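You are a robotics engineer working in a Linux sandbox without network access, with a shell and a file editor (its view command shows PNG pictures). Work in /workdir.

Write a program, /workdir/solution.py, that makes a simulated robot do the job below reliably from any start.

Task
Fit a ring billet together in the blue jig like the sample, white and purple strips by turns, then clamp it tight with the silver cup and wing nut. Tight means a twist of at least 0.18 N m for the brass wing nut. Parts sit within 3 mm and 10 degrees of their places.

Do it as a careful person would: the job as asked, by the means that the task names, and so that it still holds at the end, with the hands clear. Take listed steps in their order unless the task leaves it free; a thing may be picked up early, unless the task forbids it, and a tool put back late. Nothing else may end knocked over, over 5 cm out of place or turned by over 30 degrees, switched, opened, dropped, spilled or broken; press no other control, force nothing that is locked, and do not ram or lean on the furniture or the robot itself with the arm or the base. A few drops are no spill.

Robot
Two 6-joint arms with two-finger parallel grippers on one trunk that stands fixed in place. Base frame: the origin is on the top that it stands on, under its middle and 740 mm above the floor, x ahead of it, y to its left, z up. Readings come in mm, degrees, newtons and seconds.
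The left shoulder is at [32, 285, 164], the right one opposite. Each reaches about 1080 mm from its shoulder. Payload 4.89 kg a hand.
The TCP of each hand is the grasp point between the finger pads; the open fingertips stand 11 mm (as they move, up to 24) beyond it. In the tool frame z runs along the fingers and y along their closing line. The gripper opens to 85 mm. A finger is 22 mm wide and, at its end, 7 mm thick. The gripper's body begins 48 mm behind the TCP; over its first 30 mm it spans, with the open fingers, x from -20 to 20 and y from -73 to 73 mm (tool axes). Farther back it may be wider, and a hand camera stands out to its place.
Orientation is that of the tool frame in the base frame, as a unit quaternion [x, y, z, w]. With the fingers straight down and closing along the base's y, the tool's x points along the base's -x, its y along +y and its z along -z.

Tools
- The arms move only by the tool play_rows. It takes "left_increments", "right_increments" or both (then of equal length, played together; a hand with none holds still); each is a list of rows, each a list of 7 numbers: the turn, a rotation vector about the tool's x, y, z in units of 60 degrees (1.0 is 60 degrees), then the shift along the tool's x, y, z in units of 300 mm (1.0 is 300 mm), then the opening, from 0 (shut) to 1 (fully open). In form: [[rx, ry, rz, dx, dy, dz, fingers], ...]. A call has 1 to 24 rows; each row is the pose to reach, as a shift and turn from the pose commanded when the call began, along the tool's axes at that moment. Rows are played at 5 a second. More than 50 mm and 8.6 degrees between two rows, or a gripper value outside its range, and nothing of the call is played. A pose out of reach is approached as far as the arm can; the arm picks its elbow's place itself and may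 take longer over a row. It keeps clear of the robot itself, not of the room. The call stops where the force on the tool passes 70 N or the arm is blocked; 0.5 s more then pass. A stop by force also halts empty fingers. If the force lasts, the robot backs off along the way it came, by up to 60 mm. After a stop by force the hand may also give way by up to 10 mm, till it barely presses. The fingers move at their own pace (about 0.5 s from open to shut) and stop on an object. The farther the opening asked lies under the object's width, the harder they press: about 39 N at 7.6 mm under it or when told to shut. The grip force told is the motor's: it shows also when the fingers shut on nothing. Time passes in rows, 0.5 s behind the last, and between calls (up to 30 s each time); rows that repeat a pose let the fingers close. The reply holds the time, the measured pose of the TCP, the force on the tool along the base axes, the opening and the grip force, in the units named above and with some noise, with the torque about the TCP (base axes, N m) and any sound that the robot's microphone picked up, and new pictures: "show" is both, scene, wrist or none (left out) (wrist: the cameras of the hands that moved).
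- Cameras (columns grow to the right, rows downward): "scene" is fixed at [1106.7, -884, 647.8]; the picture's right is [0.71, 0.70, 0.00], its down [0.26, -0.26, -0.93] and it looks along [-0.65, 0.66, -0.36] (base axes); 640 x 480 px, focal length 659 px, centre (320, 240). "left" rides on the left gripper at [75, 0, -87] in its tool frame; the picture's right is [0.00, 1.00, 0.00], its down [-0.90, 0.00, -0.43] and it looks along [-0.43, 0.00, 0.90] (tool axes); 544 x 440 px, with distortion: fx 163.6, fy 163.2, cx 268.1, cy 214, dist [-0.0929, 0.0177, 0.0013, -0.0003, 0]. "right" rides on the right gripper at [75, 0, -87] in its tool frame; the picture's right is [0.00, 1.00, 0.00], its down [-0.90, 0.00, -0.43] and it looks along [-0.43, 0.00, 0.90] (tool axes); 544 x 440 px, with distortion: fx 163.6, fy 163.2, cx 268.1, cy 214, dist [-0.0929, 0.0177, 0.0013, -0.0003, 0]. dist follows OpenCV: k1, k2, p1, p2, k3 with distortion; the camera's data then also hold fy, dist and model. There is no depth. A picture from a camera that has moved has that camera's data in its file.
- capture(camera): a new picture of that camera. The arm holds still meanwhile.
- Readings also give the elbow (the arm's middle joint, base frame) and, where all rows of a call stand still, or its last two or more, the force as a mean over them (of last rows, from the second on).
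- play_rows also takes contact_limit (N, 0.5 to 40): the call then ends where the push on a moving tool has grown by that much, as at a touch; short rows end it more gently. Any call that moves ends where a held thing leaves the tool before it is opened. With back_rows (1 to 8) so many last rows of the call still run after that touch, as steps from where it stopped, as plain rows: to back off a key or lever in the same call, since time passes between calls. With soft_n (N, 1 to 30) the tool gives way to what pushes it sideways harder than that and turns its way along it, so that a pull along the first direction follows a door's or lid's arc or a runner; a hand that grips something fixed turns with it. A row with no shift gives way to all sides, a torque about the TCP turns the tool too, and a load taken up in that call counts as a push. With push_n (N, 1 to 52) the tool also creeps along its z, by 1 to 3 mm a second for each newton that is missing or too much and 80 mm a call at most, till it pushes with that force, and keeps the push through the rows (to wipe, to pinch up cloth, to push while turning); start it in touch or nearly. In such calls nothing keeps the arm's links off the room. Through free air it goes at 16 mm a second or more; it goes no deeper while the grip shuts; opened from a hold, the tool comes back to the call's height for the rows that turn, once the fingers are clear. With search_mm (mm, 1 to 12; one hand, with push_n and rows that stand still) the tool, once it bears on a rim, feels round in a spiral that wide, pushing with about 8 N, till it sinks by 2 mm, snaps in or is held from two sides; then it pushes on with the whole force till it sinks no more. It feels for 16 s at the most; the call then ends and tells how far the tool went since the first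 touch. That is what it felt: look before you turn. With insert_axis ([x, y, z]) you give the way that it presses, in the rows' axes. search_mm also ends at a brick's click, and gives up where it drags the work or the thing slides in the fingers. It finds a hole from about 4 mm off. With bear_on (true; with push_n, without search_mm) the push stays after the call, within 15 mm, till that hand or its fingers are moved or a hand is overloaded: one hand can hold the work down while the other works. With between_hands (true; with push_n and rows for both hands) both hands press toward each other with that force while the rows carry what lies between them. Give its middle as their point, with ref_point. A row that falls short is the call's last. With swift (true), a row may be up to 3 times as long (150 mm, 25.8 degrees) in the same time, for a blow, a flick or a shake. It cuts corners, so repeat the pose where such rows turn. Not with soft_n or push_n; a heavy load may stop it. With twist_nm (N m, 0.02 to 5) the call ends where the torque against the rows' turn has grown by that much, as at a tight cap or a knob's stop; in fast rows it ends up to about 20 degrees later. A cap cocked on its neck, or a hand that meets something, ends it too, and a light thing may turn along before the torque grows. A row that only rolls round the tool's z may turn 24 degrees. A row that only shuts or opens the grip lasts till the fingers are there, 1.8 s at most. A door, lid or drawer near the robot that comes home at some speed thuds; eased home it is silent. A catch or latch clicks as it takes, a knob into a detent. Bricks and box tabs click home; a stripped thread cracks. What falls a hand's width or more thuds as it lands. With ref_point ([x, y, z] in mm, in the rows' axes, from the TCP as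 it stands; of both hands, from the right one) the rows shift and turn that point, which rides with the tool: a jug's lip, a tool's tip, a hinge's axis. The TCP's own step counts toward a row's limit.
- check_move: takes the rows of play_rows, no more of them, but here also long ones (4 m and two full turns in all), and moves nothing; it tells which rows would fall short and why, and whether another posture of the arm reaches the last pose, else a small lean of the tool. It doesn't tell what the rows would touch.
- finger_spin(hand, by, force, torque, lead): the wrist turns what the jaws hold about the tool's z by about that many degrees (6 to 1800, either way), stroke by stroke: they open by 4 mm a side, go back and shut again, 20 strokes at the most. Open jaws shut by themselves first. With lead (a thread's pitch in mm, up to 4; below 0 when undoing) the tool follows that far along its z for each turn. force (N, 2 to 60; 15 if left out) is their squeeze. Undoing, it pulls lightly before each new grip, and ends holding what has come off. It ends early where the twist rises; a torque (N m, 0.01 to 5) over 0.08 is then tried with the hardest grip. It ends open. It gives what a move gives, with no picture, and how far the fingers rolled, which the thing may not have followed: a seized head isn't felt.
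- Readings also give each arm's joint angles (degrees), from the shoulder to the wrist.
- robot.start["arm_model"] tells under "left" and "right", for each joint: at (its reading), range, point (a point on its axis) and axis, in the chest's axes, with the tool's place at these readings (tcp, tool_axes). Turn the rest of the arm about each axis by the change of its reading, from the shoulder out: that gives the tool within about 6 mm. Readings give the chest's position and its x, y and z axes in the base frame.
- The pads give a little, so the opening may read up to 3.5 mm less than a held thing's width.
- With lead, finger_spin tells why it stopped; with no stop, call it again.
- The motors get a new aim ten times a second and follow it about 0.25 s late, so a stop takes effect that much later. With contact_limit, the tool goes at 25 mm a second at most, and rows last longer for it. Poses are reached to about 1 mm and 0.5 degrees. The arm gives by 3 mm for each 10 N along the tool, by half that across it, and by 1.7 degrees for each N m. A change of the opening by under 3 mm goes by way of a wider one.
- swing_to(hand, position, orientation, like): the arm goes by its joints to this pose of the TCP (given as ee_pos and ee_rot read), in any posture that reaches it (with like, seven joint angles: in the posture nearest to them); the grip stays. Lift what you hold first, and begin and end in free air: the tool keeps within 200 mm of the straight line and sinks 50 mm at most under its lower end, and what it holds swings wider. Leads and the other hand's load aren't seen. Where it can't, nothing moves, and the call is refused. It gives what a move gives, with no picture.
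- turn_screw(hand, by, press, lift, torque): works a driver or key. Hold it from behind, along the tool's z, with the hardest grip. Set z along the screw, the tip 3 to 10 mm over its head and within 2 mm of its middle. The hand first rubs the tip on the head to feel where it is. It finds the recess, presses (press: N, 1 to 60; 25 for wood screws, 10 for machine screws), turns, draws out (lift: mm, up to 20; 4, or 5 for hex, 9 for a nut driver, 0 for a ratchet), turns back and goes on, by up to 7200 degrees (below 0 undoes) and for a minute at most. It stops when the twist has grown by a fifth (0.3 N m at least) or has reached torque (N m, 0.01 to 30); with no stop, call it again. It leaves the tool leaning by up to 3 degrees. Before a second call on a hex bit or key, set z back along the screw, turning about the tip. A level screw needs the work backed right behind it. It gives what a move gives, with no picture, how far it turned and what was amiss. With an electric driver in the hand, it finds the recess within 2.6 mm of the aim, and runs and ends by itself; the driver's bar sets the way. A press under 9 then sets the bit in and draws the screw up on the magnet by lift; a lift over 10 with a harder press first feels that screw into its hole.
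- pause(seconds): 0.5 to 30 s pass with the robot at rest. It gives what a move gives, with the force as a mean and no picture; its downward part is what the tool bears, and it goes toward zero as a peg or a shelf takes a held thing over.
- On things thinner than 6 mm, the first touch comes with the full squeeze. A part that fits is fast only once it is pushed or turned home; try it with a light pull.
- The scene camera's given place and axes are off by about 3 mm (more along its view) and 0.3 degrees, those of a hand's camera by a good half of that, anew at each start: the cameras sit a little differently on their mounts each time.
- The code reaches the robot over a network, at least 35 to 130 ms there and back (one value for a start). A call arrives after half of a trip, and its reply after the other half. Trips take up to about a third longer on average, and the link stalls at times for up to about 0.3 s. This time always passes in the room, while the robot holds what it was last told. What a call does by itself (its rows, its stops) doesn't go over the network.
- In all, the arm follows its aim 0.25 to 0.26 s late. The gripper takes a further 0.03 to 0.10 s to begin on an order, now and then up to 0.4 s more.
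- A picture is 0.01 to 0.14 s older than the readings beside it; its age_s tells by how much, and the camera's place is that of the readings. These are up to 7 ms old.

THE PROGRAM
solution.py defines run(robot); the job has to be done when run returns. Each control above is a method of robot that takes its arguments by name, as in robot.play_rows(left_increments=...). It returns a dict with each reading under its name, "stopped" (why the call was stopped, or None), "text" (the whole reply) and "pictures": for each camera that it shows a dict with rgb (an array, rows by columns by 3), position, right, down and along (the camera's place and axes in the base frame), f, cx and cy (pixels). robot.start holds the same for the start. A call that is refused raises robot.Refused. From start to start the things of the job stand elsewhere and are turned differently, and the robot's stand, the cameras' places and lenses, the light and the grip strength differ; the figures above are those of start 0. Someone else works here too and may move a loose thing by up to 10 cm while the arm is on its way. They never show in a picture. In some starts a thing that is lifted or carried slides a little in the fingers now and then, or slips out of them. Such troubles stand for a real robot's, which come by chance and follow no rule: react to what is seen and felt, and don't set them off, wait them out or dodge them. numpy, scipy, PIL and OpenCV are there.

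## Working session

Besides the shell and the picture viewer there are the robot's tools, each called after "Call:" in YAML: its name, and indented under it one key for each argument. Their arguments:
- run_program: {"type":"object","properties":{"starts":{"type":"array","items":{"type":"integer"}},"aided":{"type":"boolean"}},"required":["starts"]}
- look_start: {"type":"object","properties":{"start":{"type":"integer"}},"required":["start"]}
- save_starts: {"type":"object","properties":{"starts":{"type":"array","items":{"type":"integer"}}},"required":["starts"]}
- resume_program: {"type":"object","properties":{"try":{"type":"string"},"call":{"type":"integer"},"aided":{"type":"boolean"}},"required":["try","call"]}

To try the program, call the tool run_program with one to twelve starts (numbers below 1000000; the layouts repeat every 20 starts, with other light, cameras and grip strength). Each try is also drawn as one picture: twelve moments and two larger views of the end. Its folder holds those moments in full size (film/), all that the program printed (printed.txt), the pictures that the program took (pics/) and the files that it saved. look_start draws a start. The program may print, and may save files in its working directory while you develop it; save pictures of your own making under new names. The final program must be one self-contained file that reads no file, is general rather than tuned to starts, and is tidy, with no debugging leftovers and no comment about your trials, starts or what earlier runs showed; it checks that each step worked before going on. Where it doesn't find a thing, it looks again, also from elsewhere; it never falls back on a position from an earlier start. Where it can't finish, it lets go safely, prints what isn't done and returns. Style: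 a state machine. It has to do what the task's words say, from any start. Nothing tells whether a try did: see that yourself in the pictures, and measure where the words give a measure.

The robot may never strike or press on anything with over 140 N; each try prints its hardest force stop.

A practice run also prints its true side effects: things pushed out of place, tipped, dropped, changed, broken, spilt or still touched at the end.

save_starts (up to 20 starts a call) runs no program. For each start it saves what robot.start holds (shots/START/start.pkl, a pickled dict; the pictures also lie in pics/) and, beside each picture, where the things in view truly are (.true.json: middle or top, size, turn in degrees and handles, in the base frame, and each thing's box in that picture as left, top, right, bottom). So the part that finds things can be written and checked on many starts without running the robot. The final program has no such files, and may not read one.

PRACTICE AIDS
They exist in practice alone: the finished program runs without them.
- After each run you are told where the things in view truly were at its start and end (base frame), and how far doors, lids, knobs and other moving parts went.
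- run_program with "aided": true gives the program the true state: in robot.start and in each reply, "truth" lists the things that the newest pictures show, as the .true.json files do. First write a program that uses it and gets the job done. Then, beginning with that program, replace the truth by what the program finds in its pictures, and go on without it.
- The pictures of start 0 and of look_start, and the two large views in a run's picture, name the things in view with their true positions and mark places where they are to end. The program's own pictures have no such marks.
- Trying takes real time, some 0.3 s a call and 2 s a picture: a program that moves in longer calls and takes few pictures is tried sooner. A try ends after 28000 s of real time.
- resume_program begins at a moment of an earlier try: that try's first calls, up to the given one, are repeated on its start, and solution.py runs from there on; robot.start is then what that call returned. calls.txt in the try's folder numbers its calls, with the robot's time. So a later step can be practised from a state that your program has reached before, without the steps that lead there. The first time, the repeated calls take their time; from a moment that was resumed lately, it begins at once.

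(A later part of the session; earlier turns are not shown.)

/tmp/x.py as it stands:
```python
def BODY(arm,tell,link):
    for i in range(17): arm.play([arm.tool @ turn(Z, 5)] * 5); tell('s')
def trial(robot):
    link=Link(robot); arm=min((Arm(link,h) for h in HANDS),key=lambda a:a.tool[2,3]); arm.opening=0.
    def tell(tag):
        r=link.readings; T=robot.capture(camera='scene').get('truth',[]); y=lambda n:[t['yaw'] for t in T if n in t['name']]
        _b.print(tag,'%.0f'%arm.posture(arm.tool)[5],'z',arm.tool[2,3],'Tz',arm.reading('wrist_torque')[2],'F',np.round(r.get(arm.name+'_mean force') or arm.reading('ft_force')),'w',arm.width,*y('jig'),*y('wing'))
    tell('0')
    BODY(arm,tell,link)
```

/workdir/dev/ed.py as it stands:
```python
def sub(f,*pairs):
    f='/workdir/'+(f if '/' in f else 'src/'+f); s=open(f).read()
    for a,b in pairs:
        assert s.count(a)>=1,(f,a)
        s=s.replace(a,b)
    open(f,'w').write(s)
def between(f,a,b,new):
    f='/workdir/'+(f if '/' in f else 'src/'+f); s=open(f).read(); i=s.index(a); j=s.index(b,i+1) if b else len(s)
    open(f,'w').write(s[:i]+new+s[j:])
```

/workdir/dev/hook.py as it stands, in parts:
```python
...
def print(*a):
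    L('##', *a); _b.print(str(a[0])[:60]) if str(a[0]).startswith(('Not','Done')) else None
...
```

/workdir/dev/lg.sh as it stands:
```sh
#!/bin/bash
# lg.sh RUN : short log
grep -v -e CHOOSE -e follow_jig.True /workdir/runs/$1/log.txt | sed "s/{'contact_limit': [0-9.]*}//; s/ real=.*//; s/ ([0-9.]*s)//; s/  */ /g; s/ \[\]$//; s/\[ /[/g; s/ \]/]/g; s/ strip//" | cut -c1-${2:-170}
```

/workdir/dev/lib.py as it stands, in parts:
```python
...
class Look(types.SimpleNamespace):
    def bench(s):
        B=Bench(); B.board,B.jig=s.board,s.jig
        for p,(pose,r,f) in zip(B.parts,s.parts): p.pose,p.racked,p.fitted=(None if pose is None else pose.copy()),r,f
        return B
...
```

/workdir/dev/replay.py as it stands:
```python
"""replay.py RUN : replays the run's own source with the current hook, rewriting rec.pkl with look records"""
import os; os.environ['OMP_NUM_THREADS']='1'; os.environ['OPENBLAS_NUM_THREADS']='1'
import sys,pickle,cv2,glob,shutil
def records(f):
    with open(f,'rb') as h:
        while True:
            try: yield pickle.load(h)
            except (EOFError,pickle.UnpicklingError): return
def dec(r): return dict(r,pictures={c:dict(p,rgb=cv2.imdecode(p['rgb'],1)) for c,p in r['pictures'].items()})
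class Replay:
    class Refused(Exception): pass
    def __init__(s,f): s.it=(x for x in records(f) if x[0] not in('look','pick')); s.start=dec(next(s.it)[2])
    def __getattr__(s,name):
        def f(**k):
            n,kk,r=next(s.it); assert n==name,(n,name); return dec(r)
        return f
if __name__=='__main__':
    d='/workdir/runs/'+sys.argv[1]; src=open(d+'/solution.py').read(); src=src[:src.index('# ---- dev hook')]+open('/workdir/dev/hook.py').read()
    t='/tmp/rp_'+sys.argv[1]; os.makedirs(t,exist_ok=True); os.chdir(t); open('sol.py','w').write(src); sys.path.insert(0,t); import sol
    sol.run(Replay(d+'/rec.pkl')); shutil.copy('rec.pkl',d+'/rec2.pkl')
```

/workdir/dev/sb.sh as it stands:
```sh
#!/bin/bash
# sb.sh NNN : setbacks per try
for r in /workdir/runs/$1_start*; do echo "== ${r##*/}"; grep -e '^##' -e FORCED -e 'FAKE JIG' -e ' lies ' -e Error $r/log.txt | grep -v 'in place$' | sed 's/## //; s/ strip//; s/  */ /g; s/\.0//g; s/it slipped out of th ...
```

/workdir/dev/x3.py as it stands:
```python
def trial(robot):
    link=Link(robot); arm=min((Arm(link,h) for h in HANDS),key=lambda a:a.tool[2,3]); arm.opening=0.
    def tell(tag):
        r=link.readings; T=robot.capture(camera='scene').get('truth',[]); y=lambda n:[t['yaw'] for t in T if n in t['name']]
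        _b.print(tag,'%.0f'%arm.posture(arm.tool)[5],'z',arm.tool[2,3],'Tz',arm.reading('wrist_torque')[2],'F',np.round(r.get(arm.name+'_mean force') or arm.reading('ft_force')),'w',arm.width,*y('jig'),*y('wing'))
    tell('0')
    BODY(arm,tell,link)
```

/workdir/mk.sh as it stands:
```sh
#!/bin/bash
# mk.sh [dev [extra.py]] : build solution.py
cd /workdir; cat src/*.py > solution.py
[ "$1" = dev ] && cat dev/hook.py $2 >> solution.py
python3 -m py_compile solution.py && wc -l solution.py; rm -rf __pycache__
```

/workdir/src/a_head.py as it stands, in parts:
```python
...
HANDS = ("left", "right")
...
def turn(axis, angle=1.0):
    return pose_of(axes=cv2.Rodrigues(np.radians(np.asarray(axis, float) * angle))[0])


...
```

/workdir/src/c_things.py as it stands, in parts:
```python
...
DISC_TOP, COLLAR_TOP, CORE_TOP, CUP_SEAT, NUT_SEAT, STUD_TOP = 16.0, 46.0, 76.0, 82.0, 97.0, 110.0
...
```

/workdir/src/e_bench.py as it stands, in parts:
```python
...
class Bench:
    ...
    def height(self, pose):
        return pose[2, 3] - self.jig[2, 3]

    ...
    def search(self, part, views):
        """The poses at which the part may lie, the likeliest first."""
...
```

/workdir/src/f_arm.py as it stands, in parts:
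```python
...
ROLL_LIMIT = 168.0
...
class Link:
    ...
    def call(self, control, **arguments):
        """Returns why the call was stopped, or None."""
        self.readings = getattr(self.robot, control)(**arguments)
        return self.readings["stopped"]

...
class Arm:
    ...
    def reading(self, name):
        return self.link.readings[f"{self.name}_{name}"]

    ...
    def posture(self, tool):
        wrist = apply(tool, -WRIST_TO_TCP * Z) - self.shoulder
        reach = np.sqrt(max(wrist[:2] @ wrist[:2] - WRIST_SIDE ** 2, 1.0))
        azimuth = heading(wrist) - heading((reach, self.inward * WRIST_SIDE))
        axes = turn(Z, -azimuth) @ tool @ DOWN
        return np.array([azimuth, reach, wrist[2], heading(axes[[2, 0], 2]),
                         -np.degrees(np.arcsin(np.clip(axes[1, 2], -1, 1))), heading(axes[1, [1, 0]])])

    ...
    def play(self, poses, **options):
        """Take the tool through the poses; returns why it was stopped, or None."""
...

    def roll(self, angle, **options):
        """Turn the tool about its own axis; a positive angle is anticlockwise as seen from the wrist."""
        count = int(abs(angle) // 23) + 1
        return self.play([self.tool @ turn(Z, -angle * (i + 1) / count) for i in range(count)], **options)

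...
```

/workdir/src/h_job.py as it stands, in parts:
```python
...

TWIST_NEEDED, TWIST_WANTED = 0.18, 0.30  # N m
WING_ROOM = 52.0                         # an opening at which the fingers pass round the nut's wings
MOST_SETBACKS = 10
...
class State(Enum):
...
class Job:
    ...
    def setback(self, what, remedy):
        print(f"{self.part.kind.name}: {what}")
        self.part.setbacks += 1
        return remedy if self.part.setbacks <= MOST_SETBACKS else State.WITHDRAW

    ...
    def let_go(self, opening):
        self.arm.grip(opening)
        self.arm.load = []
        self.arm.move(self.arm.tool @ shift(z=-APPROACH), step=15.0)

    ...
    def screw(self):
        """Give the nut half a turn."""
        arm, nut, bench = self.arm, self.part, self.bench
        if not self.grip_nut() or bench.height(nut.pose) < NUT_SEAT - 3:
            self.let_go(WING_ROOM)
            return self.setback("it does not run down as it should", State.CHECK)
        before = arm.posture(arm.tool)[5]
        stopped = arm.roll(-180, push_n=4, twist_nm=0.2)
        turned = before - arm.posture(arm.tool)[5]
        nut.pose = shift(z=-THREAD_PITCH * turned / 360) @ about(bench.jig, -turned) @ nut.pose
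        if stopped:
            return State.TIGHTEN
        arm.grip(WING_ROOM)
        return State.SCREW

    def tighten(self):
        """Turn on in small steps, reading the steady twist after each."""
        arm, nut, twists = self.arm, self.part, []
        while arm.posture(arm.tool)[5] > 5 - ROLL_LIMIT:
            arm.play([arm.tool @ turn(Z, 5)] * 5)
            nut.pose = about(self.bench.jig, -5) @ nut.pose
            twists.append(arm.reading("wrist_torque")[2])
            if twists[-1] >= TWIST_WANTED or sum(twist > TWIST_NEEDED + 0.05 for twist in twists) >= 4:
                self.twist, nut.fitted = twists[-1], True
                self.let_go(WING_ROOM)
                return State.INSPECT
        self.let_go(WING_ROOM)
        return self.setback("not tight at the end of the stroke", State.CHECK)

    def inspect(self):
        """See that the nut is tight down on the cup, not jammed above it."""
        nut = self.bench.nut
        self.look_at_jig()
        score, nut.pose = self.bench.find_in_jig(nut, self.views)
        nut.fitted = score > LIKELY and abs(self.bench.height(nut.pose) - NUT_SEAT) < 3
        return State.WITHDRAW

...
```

Call:
resume_program:
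  try: "018_start219"
  call: 374
  aided: true

```text
start 219: the program ran to its end; ended at 580 s after 35 calls; force stops 0; side effects: rb nut is still touched; picture: runs/019_start219/film.png
truly, at the start (base frame, mm): blue billet jig middle [250.0, 21.0, 64.0], turned -179.0 degrees; slotted black core middle [169.0, -124.0, 30.0], turned -42.0 degrees; white maple strip middle [304.0, -195.0, 46.0], turned 90.0 degrees; purple purpleheart strip middle [304.0, -150.0, 46.0], turned 90.0 degrees; white maple strip middle [250.0, -150.0, 46.0], turned 90.0 degrees; purple purpleheart strip middle [304.0, -105.0, 46.0], turned 90.0 degrees; white maple strip middle [250.0, -105.0, 46.0], turned 90.0 degrees; purple purpleheart strip middle [250.0, -195.0, 46.0], turned 90.0 degrees; silver clamp cup middle [361.0, 149.0, 17.0], turned 126.0 degrees; brass wing nut middle [339.0, 270.0, 9.0], turned -14.0 degrees
truly, at the end (base frame, mm): blue billet jig middle [251.0, 20.0, 64.0], turned 135.0 degrees; slotted black core middle [251.0, 20.0, 55.0], turned -73.0 degrees; white maple strip middle [261.0, 31.0, 62.0], turned 47.0 degrees; purple purpleheart strip middle [265.0, 17.0, 62.0], turned 76.0 degrees; purple purpleheart strip middle [241.0, 10.0, 62.0], turned 46.0 degrees; white maple strip middle [255.0, 6.0, 62.0], turned 107.0 degrees; silver clamp cup middle [251.0, 19.0, 98.0], turned 52.0 degrees; brass wing nut middle [251.0, 20.0, 116.0], turned 9.0 degrees; ring billet board middle [282.0, 10.0, 16.0], turned 90.0 degrees; glued sample billet middle [232.0, 210.0, 46.0], turned 90.0 degrees
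0 112 z 134.0 Tz -0.02 F [0. 0. 1.] w 16.8 -180.0 78.0
s 107 z 134.0 Tz 0.02 F [-0.  0.  0.] w 16.8 -180.0 73.0
s 102 z 134.0 Tz 0.08 F [-0. -0.  0.] w 16.8 -180.0 70.0
s 97 z 134.0 Tz 0.05 F [ 0. -0.  0.] w 16.8 -180.0 70.0
s 92 z 134.0 Tz -0.03 F [-0. -0.  0.] w 16.8 -180.0 70.0
s 87 z 134.0 Tz 0.16 F [1. 2. 1.] w 16.4 -180.0 68.0
s 82 z 134.0 Tz 0.32 F [ 1. -0.  0.] w 16.4 -180.0 64.0
s 77 z 134.0 Tz 0.24 F [-0.  0. -0.] w 16.4 179.0 59.0
s 72 z 134.0 Tz 0.14 F [-1.  1. -2.] w 16.4 175.0 54.0
s 67 z 134.0 Tz 0.12 F [-0.  1. -2.] w 16.4 170.0 49.0
s 62 z 134.0 Tz 0.24 F [-0.  0. -2.] w 16.4 165.0 44.0
s 57 z 134.1 Tz 0.15 F [ 0. -0. -2.] w 16.4 161.0 39.0
s 52 z 134.1 Tz 0.25 F [-0.  0. -2.] w 16.4 157.0 34.0
s 47 z 134.1 Tz 0.19 F [-1. -0.  0.] w 16.4 153.0 29.0
s 42 z 134.1 Tz 0.28 F [ 1. -1. -0.] w 16.4 149.0 24.0
s 37 z 134.1 Tz 0.22 F [-1.  0.  0.] w 16.4 145.0 19.0
s 32 z 134.1 Tz 0.17 F [-0.  0. -2.] w 16.4 140.0 14.0
s 27 z 134.0 Tz 0.12 F [ 2. -0. -0.] w 16.4 135.0 9.0
```

```bash
cd /workdir && cat > /tmp/b.py <<'E'
def BODY(arm,tell,link):
    for i in range(5):
        t=max(arm.reading('wrist_torque')[2],0)
        s=arm.play([arm.tool @ turn(Z, 2*(j+1)) for j in range(24)],twist_nm=max(.28-t,.04)); _b.print(s); tell('s')
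    for i in range(3): link.call('pause',seconds=.5); tell('p')
E
cat /tmp/b.py dev/x3.py > /tmp/x.py; ./mk.sh dev /tmp/x.py
```

```text
1870 solution.py
```

Call:
resume_program:
  try: "018_start219"
  call: 374
  aided: true

```text
start 219: the program ran to its end; ended at 564 s after 17 calls; force stops 0; side effects: rb nut is still touched; picture: runs/020_start219/film.png
truly, at the start (base frame, mm): blue billet jig middle [250.0, 21.0, 64.0], turned -179.0 degrees; slotted black core middle [169.0, -124.0, 30.0], turned -42.0 degrees; white maple strip middle [304.0, -195.0, 46.0], turned 90.0 degrees; purple purpleheart strip middle [304.0, -150.0, 46.0], turned 90.0 degrees; white maple strip middle [250.0, -150.0, 46.0], turned 90.0 degrees; purple purpleheart strip middle [304.0, -105.0, 46.0], turned 90.0 degrees; white maple strip middle [250.0, -105.0, 46.0], turned 90.0 degrees; purple purpleheart strip middle [250.0, -195.0, 46.0], turned 90.0 degrees; silver clamp cup middle [361.0, 149.0, 17.0], turned 126.0 degrees; brass wing nut middle [339.0, 270.0, 9.0], turned -14.0 degrees
truly, at the end (base frame, mm): blue billet jig middle [250.0, 21.0, 64.0], turned -180.0 degrees; slotted black core middle [250.0, 21.0, 55.0], turned -28.0 degrees; purple purpleheart strip middle [262.0, 29.0, 62.0], turned 121.0 degrees; white maple strip middle [238.0, 14.0, 62.0], turned -148.0 degrees; purple purpleheart strip middle [250.0, 7.0, 62.0], turned 91.0 degrees; white maple strip middle [263.0, 14.0, 62.0], turned 152.0 degrees; silver clamp cup middle [251.0, 21.0, 98.0], turned 97.0 degrees; brass wing nut middle [250.0, 21.0, 116.0], turned 62.0 degrees; ring billet board middle [282.0, 10.0, 16.0], turned 90.0 degrees; glued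 sample billet middle [232.0, 210.0, 46.0], turned 90.0 degrees
0 112 z 134.0 Tz -0.02 F [0. 0. 1.] w 16.8 -180.0 78.0
stopped in row 14 (left hand): the torque grew by the amount asked; the commanded pose is now the measured one
s 86 z 134.0 Tz 0.11 F [-1.  1. -0.] w 16.3 -180.0 67.0
stopped in row 2 (left hand): the torque grew by the amount asked; the commanded pose is now the measured one
s 85 z 134.0 Tz 0.06 F [ 0.  0. -0.] w 16.3 -180.0 67.0
stopped in row 3 (left hand): the torque grew by the amount asked; the commanded pose is now the measured one
s 84 z 134.0 Tz 0.04 F [ 0. -0.  1.] w 16.3 -180.0 65.0
stopped in row 3 (left hand): the torque grew by the amount asked; the commanded pose is now the measured one
s 83 z 134.0 Tz 0.01 F [ 1. -0.  0.] w 16.3 -180.0 64.0
stopped in row 3 (left hand): the torque grew by the amount asked; the commanded pose is now the measured one
s 81 z 134.0 Tz 0.04 F [-0. -0.  0.] w 16.3 -180.0 62.0
p 81 z 134.0 Tz 0.05 F [ 0. -0.  1.] w 16.3 -180.0 62.0
p 81 z 134.0 Tz 0.03 F [ 0. -0.  0.] w 16.3 -180.0 62.0
p 81 z 134.0 Tz 0.03 F [0. 0. 1.] w 16.3 -180.0 62.0
```

```bash
cd /workdir/dev && python3 - <<'E'
from ed import *
between('h_job.py','    def tighten(self):','    def inspect(self):','''    def tighten(self):
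        """Turn on in small steps, reading the steady twist after each; too many would turn the jig along."""
        arm, twists = self.arm, [0.0] * 3
        while (max(twists) < TWIST_AMPLE and max(twists[:-2]) < TWIST_SAFE
               and len(twists) < 30 and arm.posture(arm.tool)[5] > 3 - ROLL_LIMIT):
            arm.play([arm.tool @ turn(Z, 3)] * 5)
            twists.append(arm.reading("wrist_torque")[2])
        self.let_go(WING_ROOM)
        if max(twists) < TWIST_SAFE:
            return self.setback("not tight at the end of the stroke", State.CHECK)
        self.twist, self.part.fitted = max(twists), True
        return State.INSPECT

''')
sub('h_job.py',('''TWIST_NEEDED, TWIST_WANTED = 0.18, 0.30  # N m
WING_ROOM = 52.0                         # an''','''TWIST_NEEDED, TWIST_SAFE, TWIST_AMPLE = 0.18, 0.24, 0.30  # N m
WING_ROOM = 52.0  # an'''),
('''        """Give the nut half a turn."""''','''        """Give the nut half a turn, slowly once it is near the cup."""'''),
('arm.roll(-180, push_n=4, twist_nm=0.2)','arm.roll(-180, 8 if bench.height(nut.pose) < NUT_SEAT + 2 else 23, push_n=4, twist_nm=0.2)'))
sub('f_arm.py',('def roll(self, angle, **options):','def roll(self, angle, step=23, **options):'),('abs(angle) // 23','abs(angle) // step'))
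E
cd ..; grep capture runs/018_start216/calls.txt | awk '{printf "%s ", $1}' | cut -c1-420; echo; ls runs/018_start216/pics | sed -n '45,60p' | tr '\n' ' '
```

```text
3 5 7 9 11 14 16 18 20 22 24 26 28 29 31 32 39 40 62 64 65 73 74 89 91 92 100 101 113 115 116 124 125 139 141 142 150 151 178 180 181 185 186 219 221 222 232 234 235 247 249 250 258 260 261 274 277 278 281 283 284 286 287 294 296 297 306 308 309 311 313 314 316 317 329 331 332 334 335 342 344 346 348 350 353 355 357 359 361 363 365 367 368 370 371 383 385 386 388 389 396 397 406 408 409 492 494 495 

078_right.json 078_right.png 079_scene.json 079_scene.png 088_scene.json 088_scene.png 089_right.json 089_right.png 106_right.json 106_right.png 108_right.json 108_right.png 109_scene.json 109_scene.png 118_scene.json 118_scene.png 
```

```bash
cd /workdir && cat > /tmp/x.py <<'E'
def trial(robot):
    r=robot.capture(camera='scene'); r2=robot.capture(camera='right')
    for h in HANDS: _b.print(h,robot.start[h+'_ee_pos'],robot.start[h+'_ee_rot'],robot.start[h+'_ft_force'],robot.start[h+'_gripper_width'])
    for t in {str(t):t for t in r['truth']+r2['truth']}.values():
        if abs(t['centre'][1]+69)<30: _b.print(t['name'],t['centre'],t['yaw'],t['tilt'],t.get('foot_top_z'))
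E
./mk.sh dev /tmp/x.py
```

```text
1862 solution.py
```

Call:
resume_program:
  try: "018_start216"
  call: 175
  aided: true

```text
start 216: the program ran to its end; ended at 266 s after 2 calls; force stops 0; side effects: rb strip1 is still touched; picture: runs/021_start216/film.png
truly, at the start (base frame, mm): blue billet jig middle [269.0, -69.0, 64.0], turned -102.0 degrees; slotted black core middle [419.0, -93.0, 18.0], turned -94.0 degrees; white maple strip middle [304.0, -245.0, 46.0], turned 90.0 degrees; purple purpleheart strip middle [304.0, -200.0, 46.0], turned 90.0 degrees; white maple strip middle [250.0, -200.0, 46.0], turned 90.0 degrees; purple purpleheart strip middle [304.0, -155.0, 46.0], turned 90.0 degrees; white maple strip middle [250.0, -155.0, 46.0], turned 90.0 degrees; purple purpleheart strip middle [250.0, -245.0, 46.0], turned 90.0 degrees; silver clamp cup middle [365.0, 88.0, 17.0], turned -113.0 degrees; brass wing nut middle [295.0, 193.0, 19.0], turned 112.0 degrees; ring billet board middle [282.0, -40.0, 16.0], turned 90.0 degrees; glued sample billet middle [232.0, 160.0, 46.0], turned 90.0 degrees
truly, at the end (base frame, mm): blue billet jig middle [269.0, -69.0, 64.0], turned -102.0 degrees; slotted black core middle [269.0, -68.0, 55.0], turned -133.0 degrees; white maple strip middle [279.0, -58.0, 62.0], turned 136.0 degrees; purple purpleheart strip middle [265.0, -57.0, 122.0], turned 107.0 degrees; white maple strip middle [250.0, -200.0, 46.0], turned 90.0 degrees; purple purpleheart strip middle [259.0, -79.0, 62.0], turned 138.0 degrees; white maple strip middle [273.0, -82.0, 62.0], turned 107.0 degrees; purple purpleheart strip middle [250.0, -245.0, 46.0], turned 90.0 degrees; silver clamp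 cup middle [365.0, 88.0, 17.0], turned -113.0 degrees; brass wing nut middle [295.0, 193.0, 19.0], turned 112.0 degrees; ring billet board middle [282.0, -40.0, 16.0], turned 90.0 degrees; glued sample billet middle [232.0, 160.0, 46.0], turned 90.0 degrees; butt core holder middle [147.0, -40.0, -168.0], turned 90.0 degrees; black ring middle [182.0, -155.0, -240.0], turned 90.0 degrees; black ring middle [182.0, 75.0, -240.0], turned 90.0 degrees; cue butt board middle [132.0, -40.0, -247.0], turned 90.0 degrees
left [560.7, 286.5, 401.4] [0.0, 1.0, 0.001, -0.001] [-0.1, -0.2, -0.2] 85.3
right [263.0, -50.6, 164.3] [0.804, -0.594, 0.014, 0.008] [0.1, -0.2, 0.9] 7.6
blue billet jig [269.0, -69.0, 64.0] -102.0 0 [9.0, 119.0]
slotted black core [269.0, -68.0, 55.0] -133.0 0 [25.0, 85.0]
white maple strip [279.0, -58.0, 62.0] 136.0 0 [25.0, 99.0]
purple purpleheart strip [265.0, -57.0, 122.0] 107.0 2 [85.0, 159.0]
purple purpleheart strip [259.0, -79.0, 62.0] 138.0 0 [25.0, 99.0]
white maple strip [273.0, -82.0, 62.0] 107.0 0 [25.0, 99.0]
ring billet board [282.0, -40.0, 16.0] 90.0 0 [0.0, 31.0]
butt core holder [147.0, -40.0, -168.0] 90.0 0 [-251.0, -86.0]
cue butt board [132.0, -40.0, -247.0] 90.0 0 [-260.0, -235.0]
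```

```bash
cd /workdir; ./mk.sh dev
```

```text
1857 solution.py
```

Call:
run_program:
  starts: [216,219,214,218,201,207]
  aided: true

```text
start 216: the program ran to its end; ended at 589 s after 385 calls; force stops 0; side effects: none; picture: runs/022_start216/film.png
truly, at the start (base frame, mm): blue billet jig middle [269.0, -69.0, 64.0], turned -102.0 degrees; slotted black core middle [419.0, -93.0, 18.0], turned -94.0 degrees; white maple strip middle [304.0, -245.0, 46.0], turned 90.0 degrees; purple purpleheart strip middle [304.0, -200.0, 46.0], turned 90.0 degrees; white maple strip middle [250.0, -200.0, 46.0], turned 90.0 degrees; purple purpleheart strip middle [304.0, -155.0, 46.0], turned 90.0 degrees; white maple strip middle [250.0, -155.0, 46.0], turned 90.0 degrees; purple purpleheart strip middle [250.0, -245.0, 46.0], turned 90.0 degrees; silver clamp cup middle [365.0, 88.0, 17.0], turned -113.0 degrees; brass wing nut middle [295.0, 193.0, 19.0], turned 112.0 degrees; ring billet board middle [282.0, -40.0, 16.0], turned 90.0 degrees; glued sample billet middle [232.0, 160.0, 46.0], turned 90.0 degrees
truly, at the end (base frame, mm): blue billet jig middle [269.0, -69.0, 64.0], turned -102.0 degrees; slotted black core middle [268.0, -69.0, 55.0], turned -136.0 degrees; white maple strip middle [279.0, -59.0, 62.0], turned 134.0 degrees; purple purpleheart strip middle [282.0, -72.0, 62.0], turned 75.0 degrees; white maple strip middle [255.0, -65.0, 62.0], turned 164.0 degrees; purple purpleheart strip middle [258.0, -79.0, 62.0], turned 134.0 degrees; white maple strip middle [271.0, -83.0, 62.0], turned 104.0 degrees; purple purpleheart strip middle [265.0, -55.0, 62.0], turned 101.0 degrees; silver clamp cup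 middle [268.0, -68.0, 98.0], turned -124.0 degrees; brass wing nut middle [269.0, -69.0, 116.0], turned 155.0 degrees
Done: billet clamped with 0.30 N m

start 219: the program ran to its end; ended at 780 s after 484 calls; force stops 0; side effects: none; picture: runs/022_start219/film.png
truly, at the start (base frame, mm): blue billet jig middle [250.0, 21.0, 64.0], turned -179.0 degrees; slotted black core middle [169.0, -124.0, 30.0], turned -42.0 degrees; white maple strip middle [304.0, -195.0, 46.0], turned 90.0 degrees; purple purpleheart strip middle [304.0, -150.0, 46.0], turned 90.0 degrees; white maple strip middle [250.0, -150.0, 46.0], turned 90.0 degrees; purple purpleheart strip middle [304.0, -105.0, 46.0], turned 90.0 degrees; white maple strip middle [250.0, -105.0, 46.0], turned 90.0 degrees; purple purpleheart strip middle [250.0, -195.0, 46.0], turned 90.0 degrees; silver clamp cup middle [361.0, 149.0, 17.0], turned 126.0 degrees; brass wing nut middle [339.0, 270.0, 9.0], turned -14.0 degrees
truly, at the end (base frame, mm): blue billet jig middle [250.0, 20.0, 64.0], turned 179.0 degrees; slotted black core middle [250.0, 21.0, 55.0], turned -31.0 degrees; white maple strip middle [263.0, 27.0, 62.0], turned 118.0 degrees; purple purpleheart strip middle [263.0, 13.0, 62.0], turned 147.0 degrees; white maple strip middle [250.0, 6.0, 62.0], turned 86.0 degrees; silver clamp cup middle [251.0, 20.0, 98.0], turned 96.0 degrees; brass wing nut middle [250.0, 20.0, 116.0], turned -110.0 degrees
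Done: billet clamped with 0.30 N m

start 214: the program ran to its end; ended at 597 s after 384 calls; force stops 0; side effects: none; picture: runs/022_start214/film.png
truly, at the start (base frame, mm): blue billet jig middle [353.0, 50.0, 64.0], turned -163.0 degrees; slotted black core middle [203.0, -15.0, 30.0], turned -115.0 degrees; white maple strip middle [354.0, -145.0, 46.0], turned 90.0 degrees; purple purpleheart strip middle [354.0, -100.0, 46.0], turned 90.0 degrees; white maple strip middle [300.0, -100.0, 46.0], turned 90.0 degrees; purple purpleheart strip middle [354.0, -55.0, 46.0], turned 90.0 degrees; white maple strip middle [300.0, -55.0, 46.0], turned 90.0 degrees; purple purpleheart strip middle [300.0, -145.0, 46.0], turned 90.0 degrees; silver clamp cup middle [491.0, 35.0, 8.0], turned 89.0 degrees; brass wing nut middle [426.0, 321.0, 8.0], turned -19.0 degrees; glued sample billet middle [282.0, 260.0, 46.0], turned 90.0 degrees
truly, at the end (base frame, mm): blue billet jig middle [353.0, 50.0, 64.0], turned -164.0 degrees; slotted black core middle [353.0, 50.0, 55.0], turned -90.0 degrees; purple purpleheart strip middle [366.0, 58.0, 62.0], turned 120.0 degrees; white maple strip middle [366.0, 43.0, 62.0], turned 60.0 degrees; purple purpleheart strip middle [353.0, 36.0, 62.0], turned 90.0 degrees; silver clamp cup middle [353.0, 51.0, 98.0], turned 104.0 degrees; brass wing nut middle [353.0, 50.0, 116.0], turned -93.0 degrees
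Done: billet clamped with 0.24 N m

start 218: the program ran to its end; ended at 563 s after 381 calls; force stops 0; side effects: none; picture: runs/022_start218/film.png
truly, at the start (base frame, mm): blue billet jig middle [348.0, -8.0, 64.0], turned 37.0 degrees; slotted black core middle [211.0, 54.0, 30.0], turned -173.0 degrees; white maple strip middle [354.0, -195.0, 46.0], turned 90.0 degrees; purple purpleheart strip middle [354.0, -150.0, 46.0], turned 90.0 degrees; white maple strip middle [300.0, -150.0, 46.0], turned 90.0 degrees; purple purpleheart strip middle [354.0, -105.0, 46.0], turned 90.0 degrees; white maple strip middle [300.0, -105.0, 46.0], turned 90.0 degrees; purple purpleheart strip middle [300.0, -195.0, 46.0], turned 90.0 degrees; silver clamp cup middle [384.0, 128.0, 17.0], turned -119.0 degrees; brass wing nut middle [460.0, 109.0, 10.0], turned -151.0 degrees; glued sample billet middle [282.0, 210.0, 46.0], turned 90.0 degrees; ring billet board middle [332.0, 10.0, 16.0], turned 90.0 degrees
truly, at the end (base frame, mm): blue billet jig middle [348.0, -8.0, 64.0], turned 36.0 degrees; slotted black core middle [348.0, -8.0, 55.0], turned -163.0 degrees; white maple strip middle [361.0, -4.0, 62.0], turned 106.0 degrees; white maple strip middle [345.0, -22.0, 62.0], turned 75.0 degrees; purple purpleheart strip middle [358.0, -18.0, 62.0], turned 48.0 degrees; silver clamp cup middle [347.0, -8.0, 98.0], turned -136.0 degrees; brass wing nut middle [348.0, -8.0, 116.0], turned -91.0 degrees
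Done: billet clamped with 0.31 N m

start 201: the program ran to its end; ended at 572 s after 390 calls; force stops 0; side effects: none; picture: runs/022_start201/film.png
truly, at the start (base frame, mm): blue billet jig middle [282.0, 60.0, 64.0], turned 90.0 degrees; slotted black core middle [420.0, 235.0, 30.0], turned -111.0 degrees; white maple strip middle [304.0, -145.0, 46.0], turned 90.0 degrees; purple purpleheart strip middle [304.0, -100.0, 46.0], turned 90.0 degrees; white maple strip middle [250.0, -100.0, 46.0], turned 90.0 degrees; purple purpleheart strip middle [304.0, -55.0, 46.0], turned 90.0 degrees; white maple strip middle [250.0, -55.0, 46.0], turned 90.0 degrees; purple purpleheart strip middle [250.0, -145.0, 46.0], turned 90.0 degrees; silver clamp cup middle [452.0, 133.0, 8.0], turned -89.0 degrees; brass wing nut middle [352.0, 274.0, 19.0], turned -41.0 degrees; glued sample billet middle [232.0, 260.0, 46.0], turned 90.0 degrees; ring billet board middle [282.0, 60.0, 16.0], turned 90.0 degrees
truly, at the end (base frame, mm): blue billet jig middle [282.0, 60.0, 64.0], turned 89.0 degrees; slotted black core middle [282.0, 60.0, 55.0], turned -151.0 degrees; white maple strip middle [294.0, 52.0, 62.0], turned 57.0 degrees; purple purpleheart strip middle [282.0, 46.0, 62.0], turned 89.0 degrees; purple purpleheart strip middle [294.0, 67.0, 62.0], turned 117.0 degrees; silver clamp cup middle [281.0, 60.0, 98.0], turned -106.0 degrees; brass wing nut middle [282.0, 60.0, 116.0], turned 75.0 degrees
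Done: billet clamped with 0.24 N m

start 207: the program ran to its end; ended at 589 s after 406 calls; force stops 0; side effects: none; picture: runs/022_start207/film.png
truly, at the start (base frame, mm): blue billet jig middle [332.0, 10.0, 64.0], turned 90.0 degrees; slotted black core middle [475.0, 134.0, 30.0], turned -175.0 degrees; white maple strip middle [354.0, -195.0, 46.0], turned 90.0 degrees; purple purpleheart strip middle [354.0, -150.0, 46.0], turned 90.0 degrees; white maple strip middle [300.0, -150.0, 46.0], turned 90.0 degrees; purple purpleheart strip middle [354.0, -105.0, 46.0], turned 90.0 degrees; white maple strip middle [300.0, -105.0, 46.0], turned 90.0 degrees; purple purpleheart strip middle [300.0, -195.0, 46.0], turned 90.0 degrees; silver clamp cup middle [359.0, 123.0, 17.0], turned -83.0 degrees; brass wing nut middle [384.0, 241.0, 19.0], turned 71.0 degrees; glued sample billet middle [282.0, 210.0, 46.0], turned 90.0 degrees; ring billet board middle [332.0, 10.0, 16.0], turned 90.0 degrees
truly, at the end (base frame, mm): blue billet jig middle [332.0, 10.0, 64.0], turned 87.0 degrees; slotted black core middle [332.0, 10.0, 55.0], turned 157.0 degrees; white maple strip middle [343.0, 18.0, 62.0], turned 129.0 degrees; purple purpleheart strip middle [345.0, 4.0, 62.0], turned 68.0 degrees; white maple strip middle [334.0, -5.0, 62.0], turned 97.0 degrees; silver clamp cup middle [332.0, 10.0, 98.0], turned -103.0 degrees; brass wing nut middle [332.0, 10.0, 116.0], turned 79.0 degrees
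Done: billet clamped with 0.28 N m
```

```bash
cd /workdir/dev; ./sb.sh 022; cat > t33.py <<'E'
import sys,re,glob,os
from replay import records
for d in sorted(glob.glob('/workdir/runs/%s_start*'%sys.argv[1])):
    log=open(d+'/log.txt').read(); a=int(re.search(r'TIGHTEN wing nut c(\d+)',log).group(1)); b=int(re.search(r'INSPECT wing nut c(\d+)',log).group(1)); n=0; o=[]; ya=None
    for name,k,r in records(d+'/rec.pkl'):
        if name in('look','pick','start'): continue
        n+=1
        if a<=n<=b and name=='play_rows':
            h='left' if 'left_increments' in k else 'right'; T=r.get('truth',[]); y=lambda s:[t['yaw'] for t in T if s in t['name']]
            o.append('%.2f'%r[h+'_wrist_torque'][2]+('(%d)'%((y('wing')[0]-y('jig')[0])%360) if y('wing') and y('jig') else ''))
    print(d[-3:],' '.join(o))
E
python3 t33.py 022; grep -c STOP ../runs/022*/log.txt
```

```text
== 022_start201
Done: billet clamped with 0.24 N m;
== 022_start207
Done: billet clamped with 0.28 N m;
== 022_start214
wing nut: put down for a better grasp;Done: billet clamped with 0.24 N m;
== 022_start216
wing nut: put down for a better grasp;Done: billet clamped with 0.30 N m;
== 022_start218
Done: billet clamped with 0.31 N m;
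== 022_start219
wing nut: the grasp missed;wing nut: not found;wing nut: put down for a better grasp;wing nut: it is no longer there;Done: billet clamped with 0.30 N m;
201 -0.03(355) 0.09(353) 0.16(351) 0.21(350) 0.21(348) 0.23(347) 0.24(347) 0.21(346) 0.15(346) 0.00(346) 0.03(346)
207 0.01(7) 0.07(4) 0.18(2) 0.16(1) 0.17(1) 0.11(0) 0.06(0) -0.01(0) 0.04(0) 0.11(0) 0.17(358) 0.24(356) 0.23(354) 0.28(352) -0.01(352) -0.01(352)
214 0.00(79) 0.04(76) 0.14(73) 0.24(72) 0.20(71) 0.20(70) 0.00(71) -0.01(71)
216 0.00(268) 0.16(266) 0.18(265) 0.12(264) 0.09(264) 0.08(264) 0.02(264) 0.06(263) 0.20(262) 0.29(259) 0.30(256) -0.02(257) 0.01(257)
218 0.03(247) 0.16(246) 0.19(244) 0.17(243) 0.17(242) 0.20(242) 0.12(242) 0.09(241) 0.04(241) -0.01(241) 0.07(241) 0.17(240) 0.19(237) 0.24(234) 0.31(232) 0.00(233) 0.00(233)
219 0.03(89) 0.19(87) 0.17(86) 0.15(85) 0.12(85) 0.12(84) 0.06(84) 0.07(84) 0.04(84) 0.05(84) 0.16(82) 0.18(80) 0.19(77) 0.26(75) 0.28(72) 0.30(70) -0.04(71) -0.02(71)
../runs/022_start201/log.txt:2
../runs/022_start207/log.txt:4
../runs/022_start214/log.txt:3
../runs/022_start216/log.txt:3
../runs/022_start218/log.txt:4
../runs/022_start219/log.txt:3
```

```bash
cd /workdir/dev; python3 - <<'E'
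from ed import *
between('h_job.py','    def tighten(self):','        self.let_go(WING_ROOM)\n        if max(twists)','''    def tighten(self):
        """Turn on in small steps, reading the steady twist after each.

        The pads first slip round the hub till they meet the wings.  More than 45 degrees from the
        first resistance would only turn the jig along.
        """
        arm, twists = self.arm, [0.0]
        while len(twists) < 30 and arm.posture(arm.tool)[5] > 3 - ROLL_LIMIT:
            arm.play([arm.tool @ turn(Z, 3)] * 5)
            twists.append(arm.reading("wrist_torque")[2])
            if twists[-1] >= TWIST_AMPLE or max(twists[:-14], default=0) > TWIST_FELT:
                break
''')
sub('h_job.py',('TWIST_NEEDED, TWIST_SAFE, TWIST_AMPLE = 0.18, 0.24, 0.30','TWIST_FELT, TWIST_NEEDED, TWIST_SAFE, TWIST_AMPLE = 0.12, 0.18, 0.23, 0.28'))
E
./lg.sh 022_start219 170 | sed -n '/cup: in place/,/^SCREW/p' | cut -c1-160
```

```text
## cup: in place
FIND wing nut c247 t=366
 locate wing nut 0.37 [339.2 269.8 8.] tilt 90.0 yaw 167.4 | err [0.2 -0.2 -1.] tilt 90 yaw -14.0
PICK wing nut c252 t=372
 grasp none
 grasp left jig=False w=40/56 at [4.4 13.6 21.6] pitch 45 posture [29.6 291.3 29.5 33.9 -31.6 38.]
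 locate_near 0.35 d=0.2 [339.2 269.6 8.] tilt 90.0 yaw 167.3 | err [0.2 -0.4 -1.] tilt 90 yaw -14.0
 c259 l [342.2, 282.5, 25.2] F [-0.6, 2.3, 9.3] Tz -0.03 w 12.1 {}
## wing nut: the grasp missed
SURVEY wing nut c261 t=391
 read_rack
 locate wing nut 0.17 [336.1 262. 12.4] tilt 24.0 yaw -112.0 | err [0.1 2. -0.6] tilt 41 yaw 71.0
 locate wing nut 0.09 [68.6 -336. 8.9] tilt 125.7 yaw -6.3 | err [-267.4 -596. -4.1] tilt 41 yaw 71.0
 locate wing nut 0.09 [39.7 -329.4 7.5] tilt 128.0 yaw -14.0 | err [-296.3 -589.4 -5.5] tilt 41 yaw 71.0
 locate wing nut 0.10 [83.3 541.1 7.5] tilt 90.1 yaw 179.8 | err [-252.7 281.1 -5.5] tilt 41 yaw 71.0
 locate wing nut 0.09 [91.1 308.7 7.7] tilt 132.7 yaw -122.7 | err [-244.9 48.7 -5.3] tilt 41 yaw 71.0
FIND wing nut c289 t=430
 locate wing nut 0.19 [336.5 260.5 9.8] tilt 22.1 yaw -104.8 | err [0.5 0.5 -3.2] tilt 41 yaw 71.0
 locate wing nut 0.18 [342.2 261.3 8.] tilt 90.0 yaw 124.7 | err [6.2 1.3 -5.] tilt 41 yaw 71.0
 locate wing nut 0.14 [81.4 -291.5 7.5] tilt 128.0 yaw -41.4 | err [-254.6 -551.5 -5.5] tilt 41 yaw 71.0
 locate wing nut 0.04 [366.8 397.9 11.9] tilt 17.0 yaw -92.3 | err [30.8 137.9 -1.1] tilt 41 yaw 71.0
 locate wing nut 0.05 [419.3 212.7 7.5] tilt 128.0 yaw -98.5 | err [83.3 -47.3 -5.5] tilt 41 yaw 71.0
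 locate wing nut 0.01 [499.9 144.3 6.4] tilt 131.5 yaw -117.5 | err [163.9 -115.7 -6.6] tilt 41 yaw 71.0
 locate wing nut 0.19 [336.5 260.5 9.6] tilt 23.0 yaw -105.4 | err [0.5 0.5 -3.4] tilt 41 yaw 71.0
 locate wing nut 0.02 [84.3 541.1 12.4] tilt 24.0 yaw -95.8 | err [-251.7 281.1 -0.6] tilt 41 yaw 71.0
## wing nut: not found
SURVEY wing nut c305 t=478
 read_rack
 locate wing nut 0.19 [336.6 263.1 12.4] tilt 24.0 yaw -154.2 | err [0.6 3.1 -0.6] tilt 41 yaw 71.0
 locate wing nut 0.13 [84.4 539.2 11.6] tilt 24.8 yaw -152.0 | err [-251.6 279.2 -1.4] tilt 41 yaw 71.0
 locate wing nut 0.10 [70.3 -335. 8.9] tilt 126.2 yaw -8.3 | err [-265.7 -595. -4.1] tilt 41 yaw 71.0
 locate wing nut 0.10 [90.7 315.9 12.4] tilt 24.0 yaw 162.0 | err [-245.3 55.9 -0.6] tilt 41 yaw 71.0
 locate wing nut 0.08 [301.1 -78.3 20.9] tilt 17.0 yaw 172.4 | err [-34.9 -338.3 7.9] tilt 41 yaw 71.0
FIND wing nut c333 t=522
 locate wing nut 0.22 [336.6 262.5 10.9] tilt 30.8 yaw -106.1 | err [0.6 2.5 -2.1] tilt 41 yaw 71.0
PICK wing nut c339 t=545
 grasp none
 grasp left jig=False w=16/32 at [7.4 2.6 28.1] pitch 16 posture [8.8 251.8 100.2 0.7 -15. -92.5]
 locate_near 0.24 d=0.4 [336.9 262.3 10.9] tilt 30.8 yaw -106.1 | err [0.9 2.3 -2.1] tilt 41 yaw 71.0
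PUT_DOWN wing nut c347 t=559
 c350 l [411.2, 4.5, 28.2] F [-0.2, 0.7, -0.4] Tz 0.02 w 16.8 STOP
## wing nut: put down for a better grasp
FIND wing nut c352 t=569
 locate wing nut 0.38 [413.2 6.8 10.] tilt 0.0 yaw 28.9 | err [0.2 -0.2 -0.] tilt 0 yaw 29.0
PICK wing nut c357 t=573
 grasp left jig=True w=16/32 at [0. -0. 26.8] pitch 0 posture [-35.3 527.1 104.8 -0. -0. -115.8]
 locate_near 0.00 d=0.0 [413.3 6.8 10.] tilt 0.0 yaw 28.9 | err [-34.7 -91.2 -0.] tilt 0 yaw 27.0
## wing nut: it is no longer there
FIND wing nut c360 t=579
 locate wing nut 0.00 [412.3 14. 8.] tilt 90.0 yaw -91.7 | err [-35.7 -84. -2.] tilt 0 yaw 27.0
 locate wing nut 0.41 [447.7 98.2 10.] tilt 0.0 yaw 27.6 | err [-0.3 0.2 0.] tilt 0 yaw 27.0
 locate wing nut 0.11 [81.8 540.7 7.6] tilt 89.7 yaw -173.0 | err [-366.2 442.7 -2.4] tilt 0 yaw 27.0
 locate wing nut 0.10 [44.5 -292.7 8.] tilt 90.0 yaw 140.7 | err [-403.5 -390.7 -2.] tilt 0 yaw 27.0
 locate wing nut 0.21 [126.9 321.5 12.4] tilt 24.0 yaw -123.3 | err [-321.1 223.5 2.4] tilt 0 yaw 27.0
 locate wing nut 0.03 [310. -64.1 40.] tilt 129.0 yaw 9.6 | err [-138. -162.1 30.] tilt 0 yaw 27.0
 locate wing nut 0.42 [447.7 98.3 10.] tilt 0.0 yaw 27.2 | err [-0.3 0.3 0.] tilt 0 yaw 27.0
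PICK wing nut c370 t=596
 grasp left jig=True w=16/32 at [0. -0. 26.8] pitch 0 posture [-24.4 485.9 104.8 -0. 0. -128.4]
 locate_near 0.38 d=0.2 [447.6 98.1 10.] tilt 0.0 yaw 27.2 | err [-0.4 0.1 0.] tilt 0 yaw 27.0
AIM wing nut c379 t=610
 locate_held 0.29 d=[-0. 0. -0.] [0. -0. 0.] [250. 20.3 151.] tilt 0.3 yaw -90.2 | err [0. 0.3 0.] tilt 1 yaw -90.0
INSERT wing nut c383 t=620
START_NUT wing nut c388 t=626
 c389 l [249.7, 21.8, 139.6] F [2.4, 0.1, 6.1] Tz 0.01 w 16.4 {'push_n': 4, 'twist_nm': 0.25}
CHECK wing nut c391 t=634
 find_in_jig 0.36 h=103.6 [250.2 20.7 122.6] tilt 0.0 yaw 87.6 | err [0.2 -0.3 -0.4] tilt 0 yaw 87.0
SCREW wing nut c396 t=638
```

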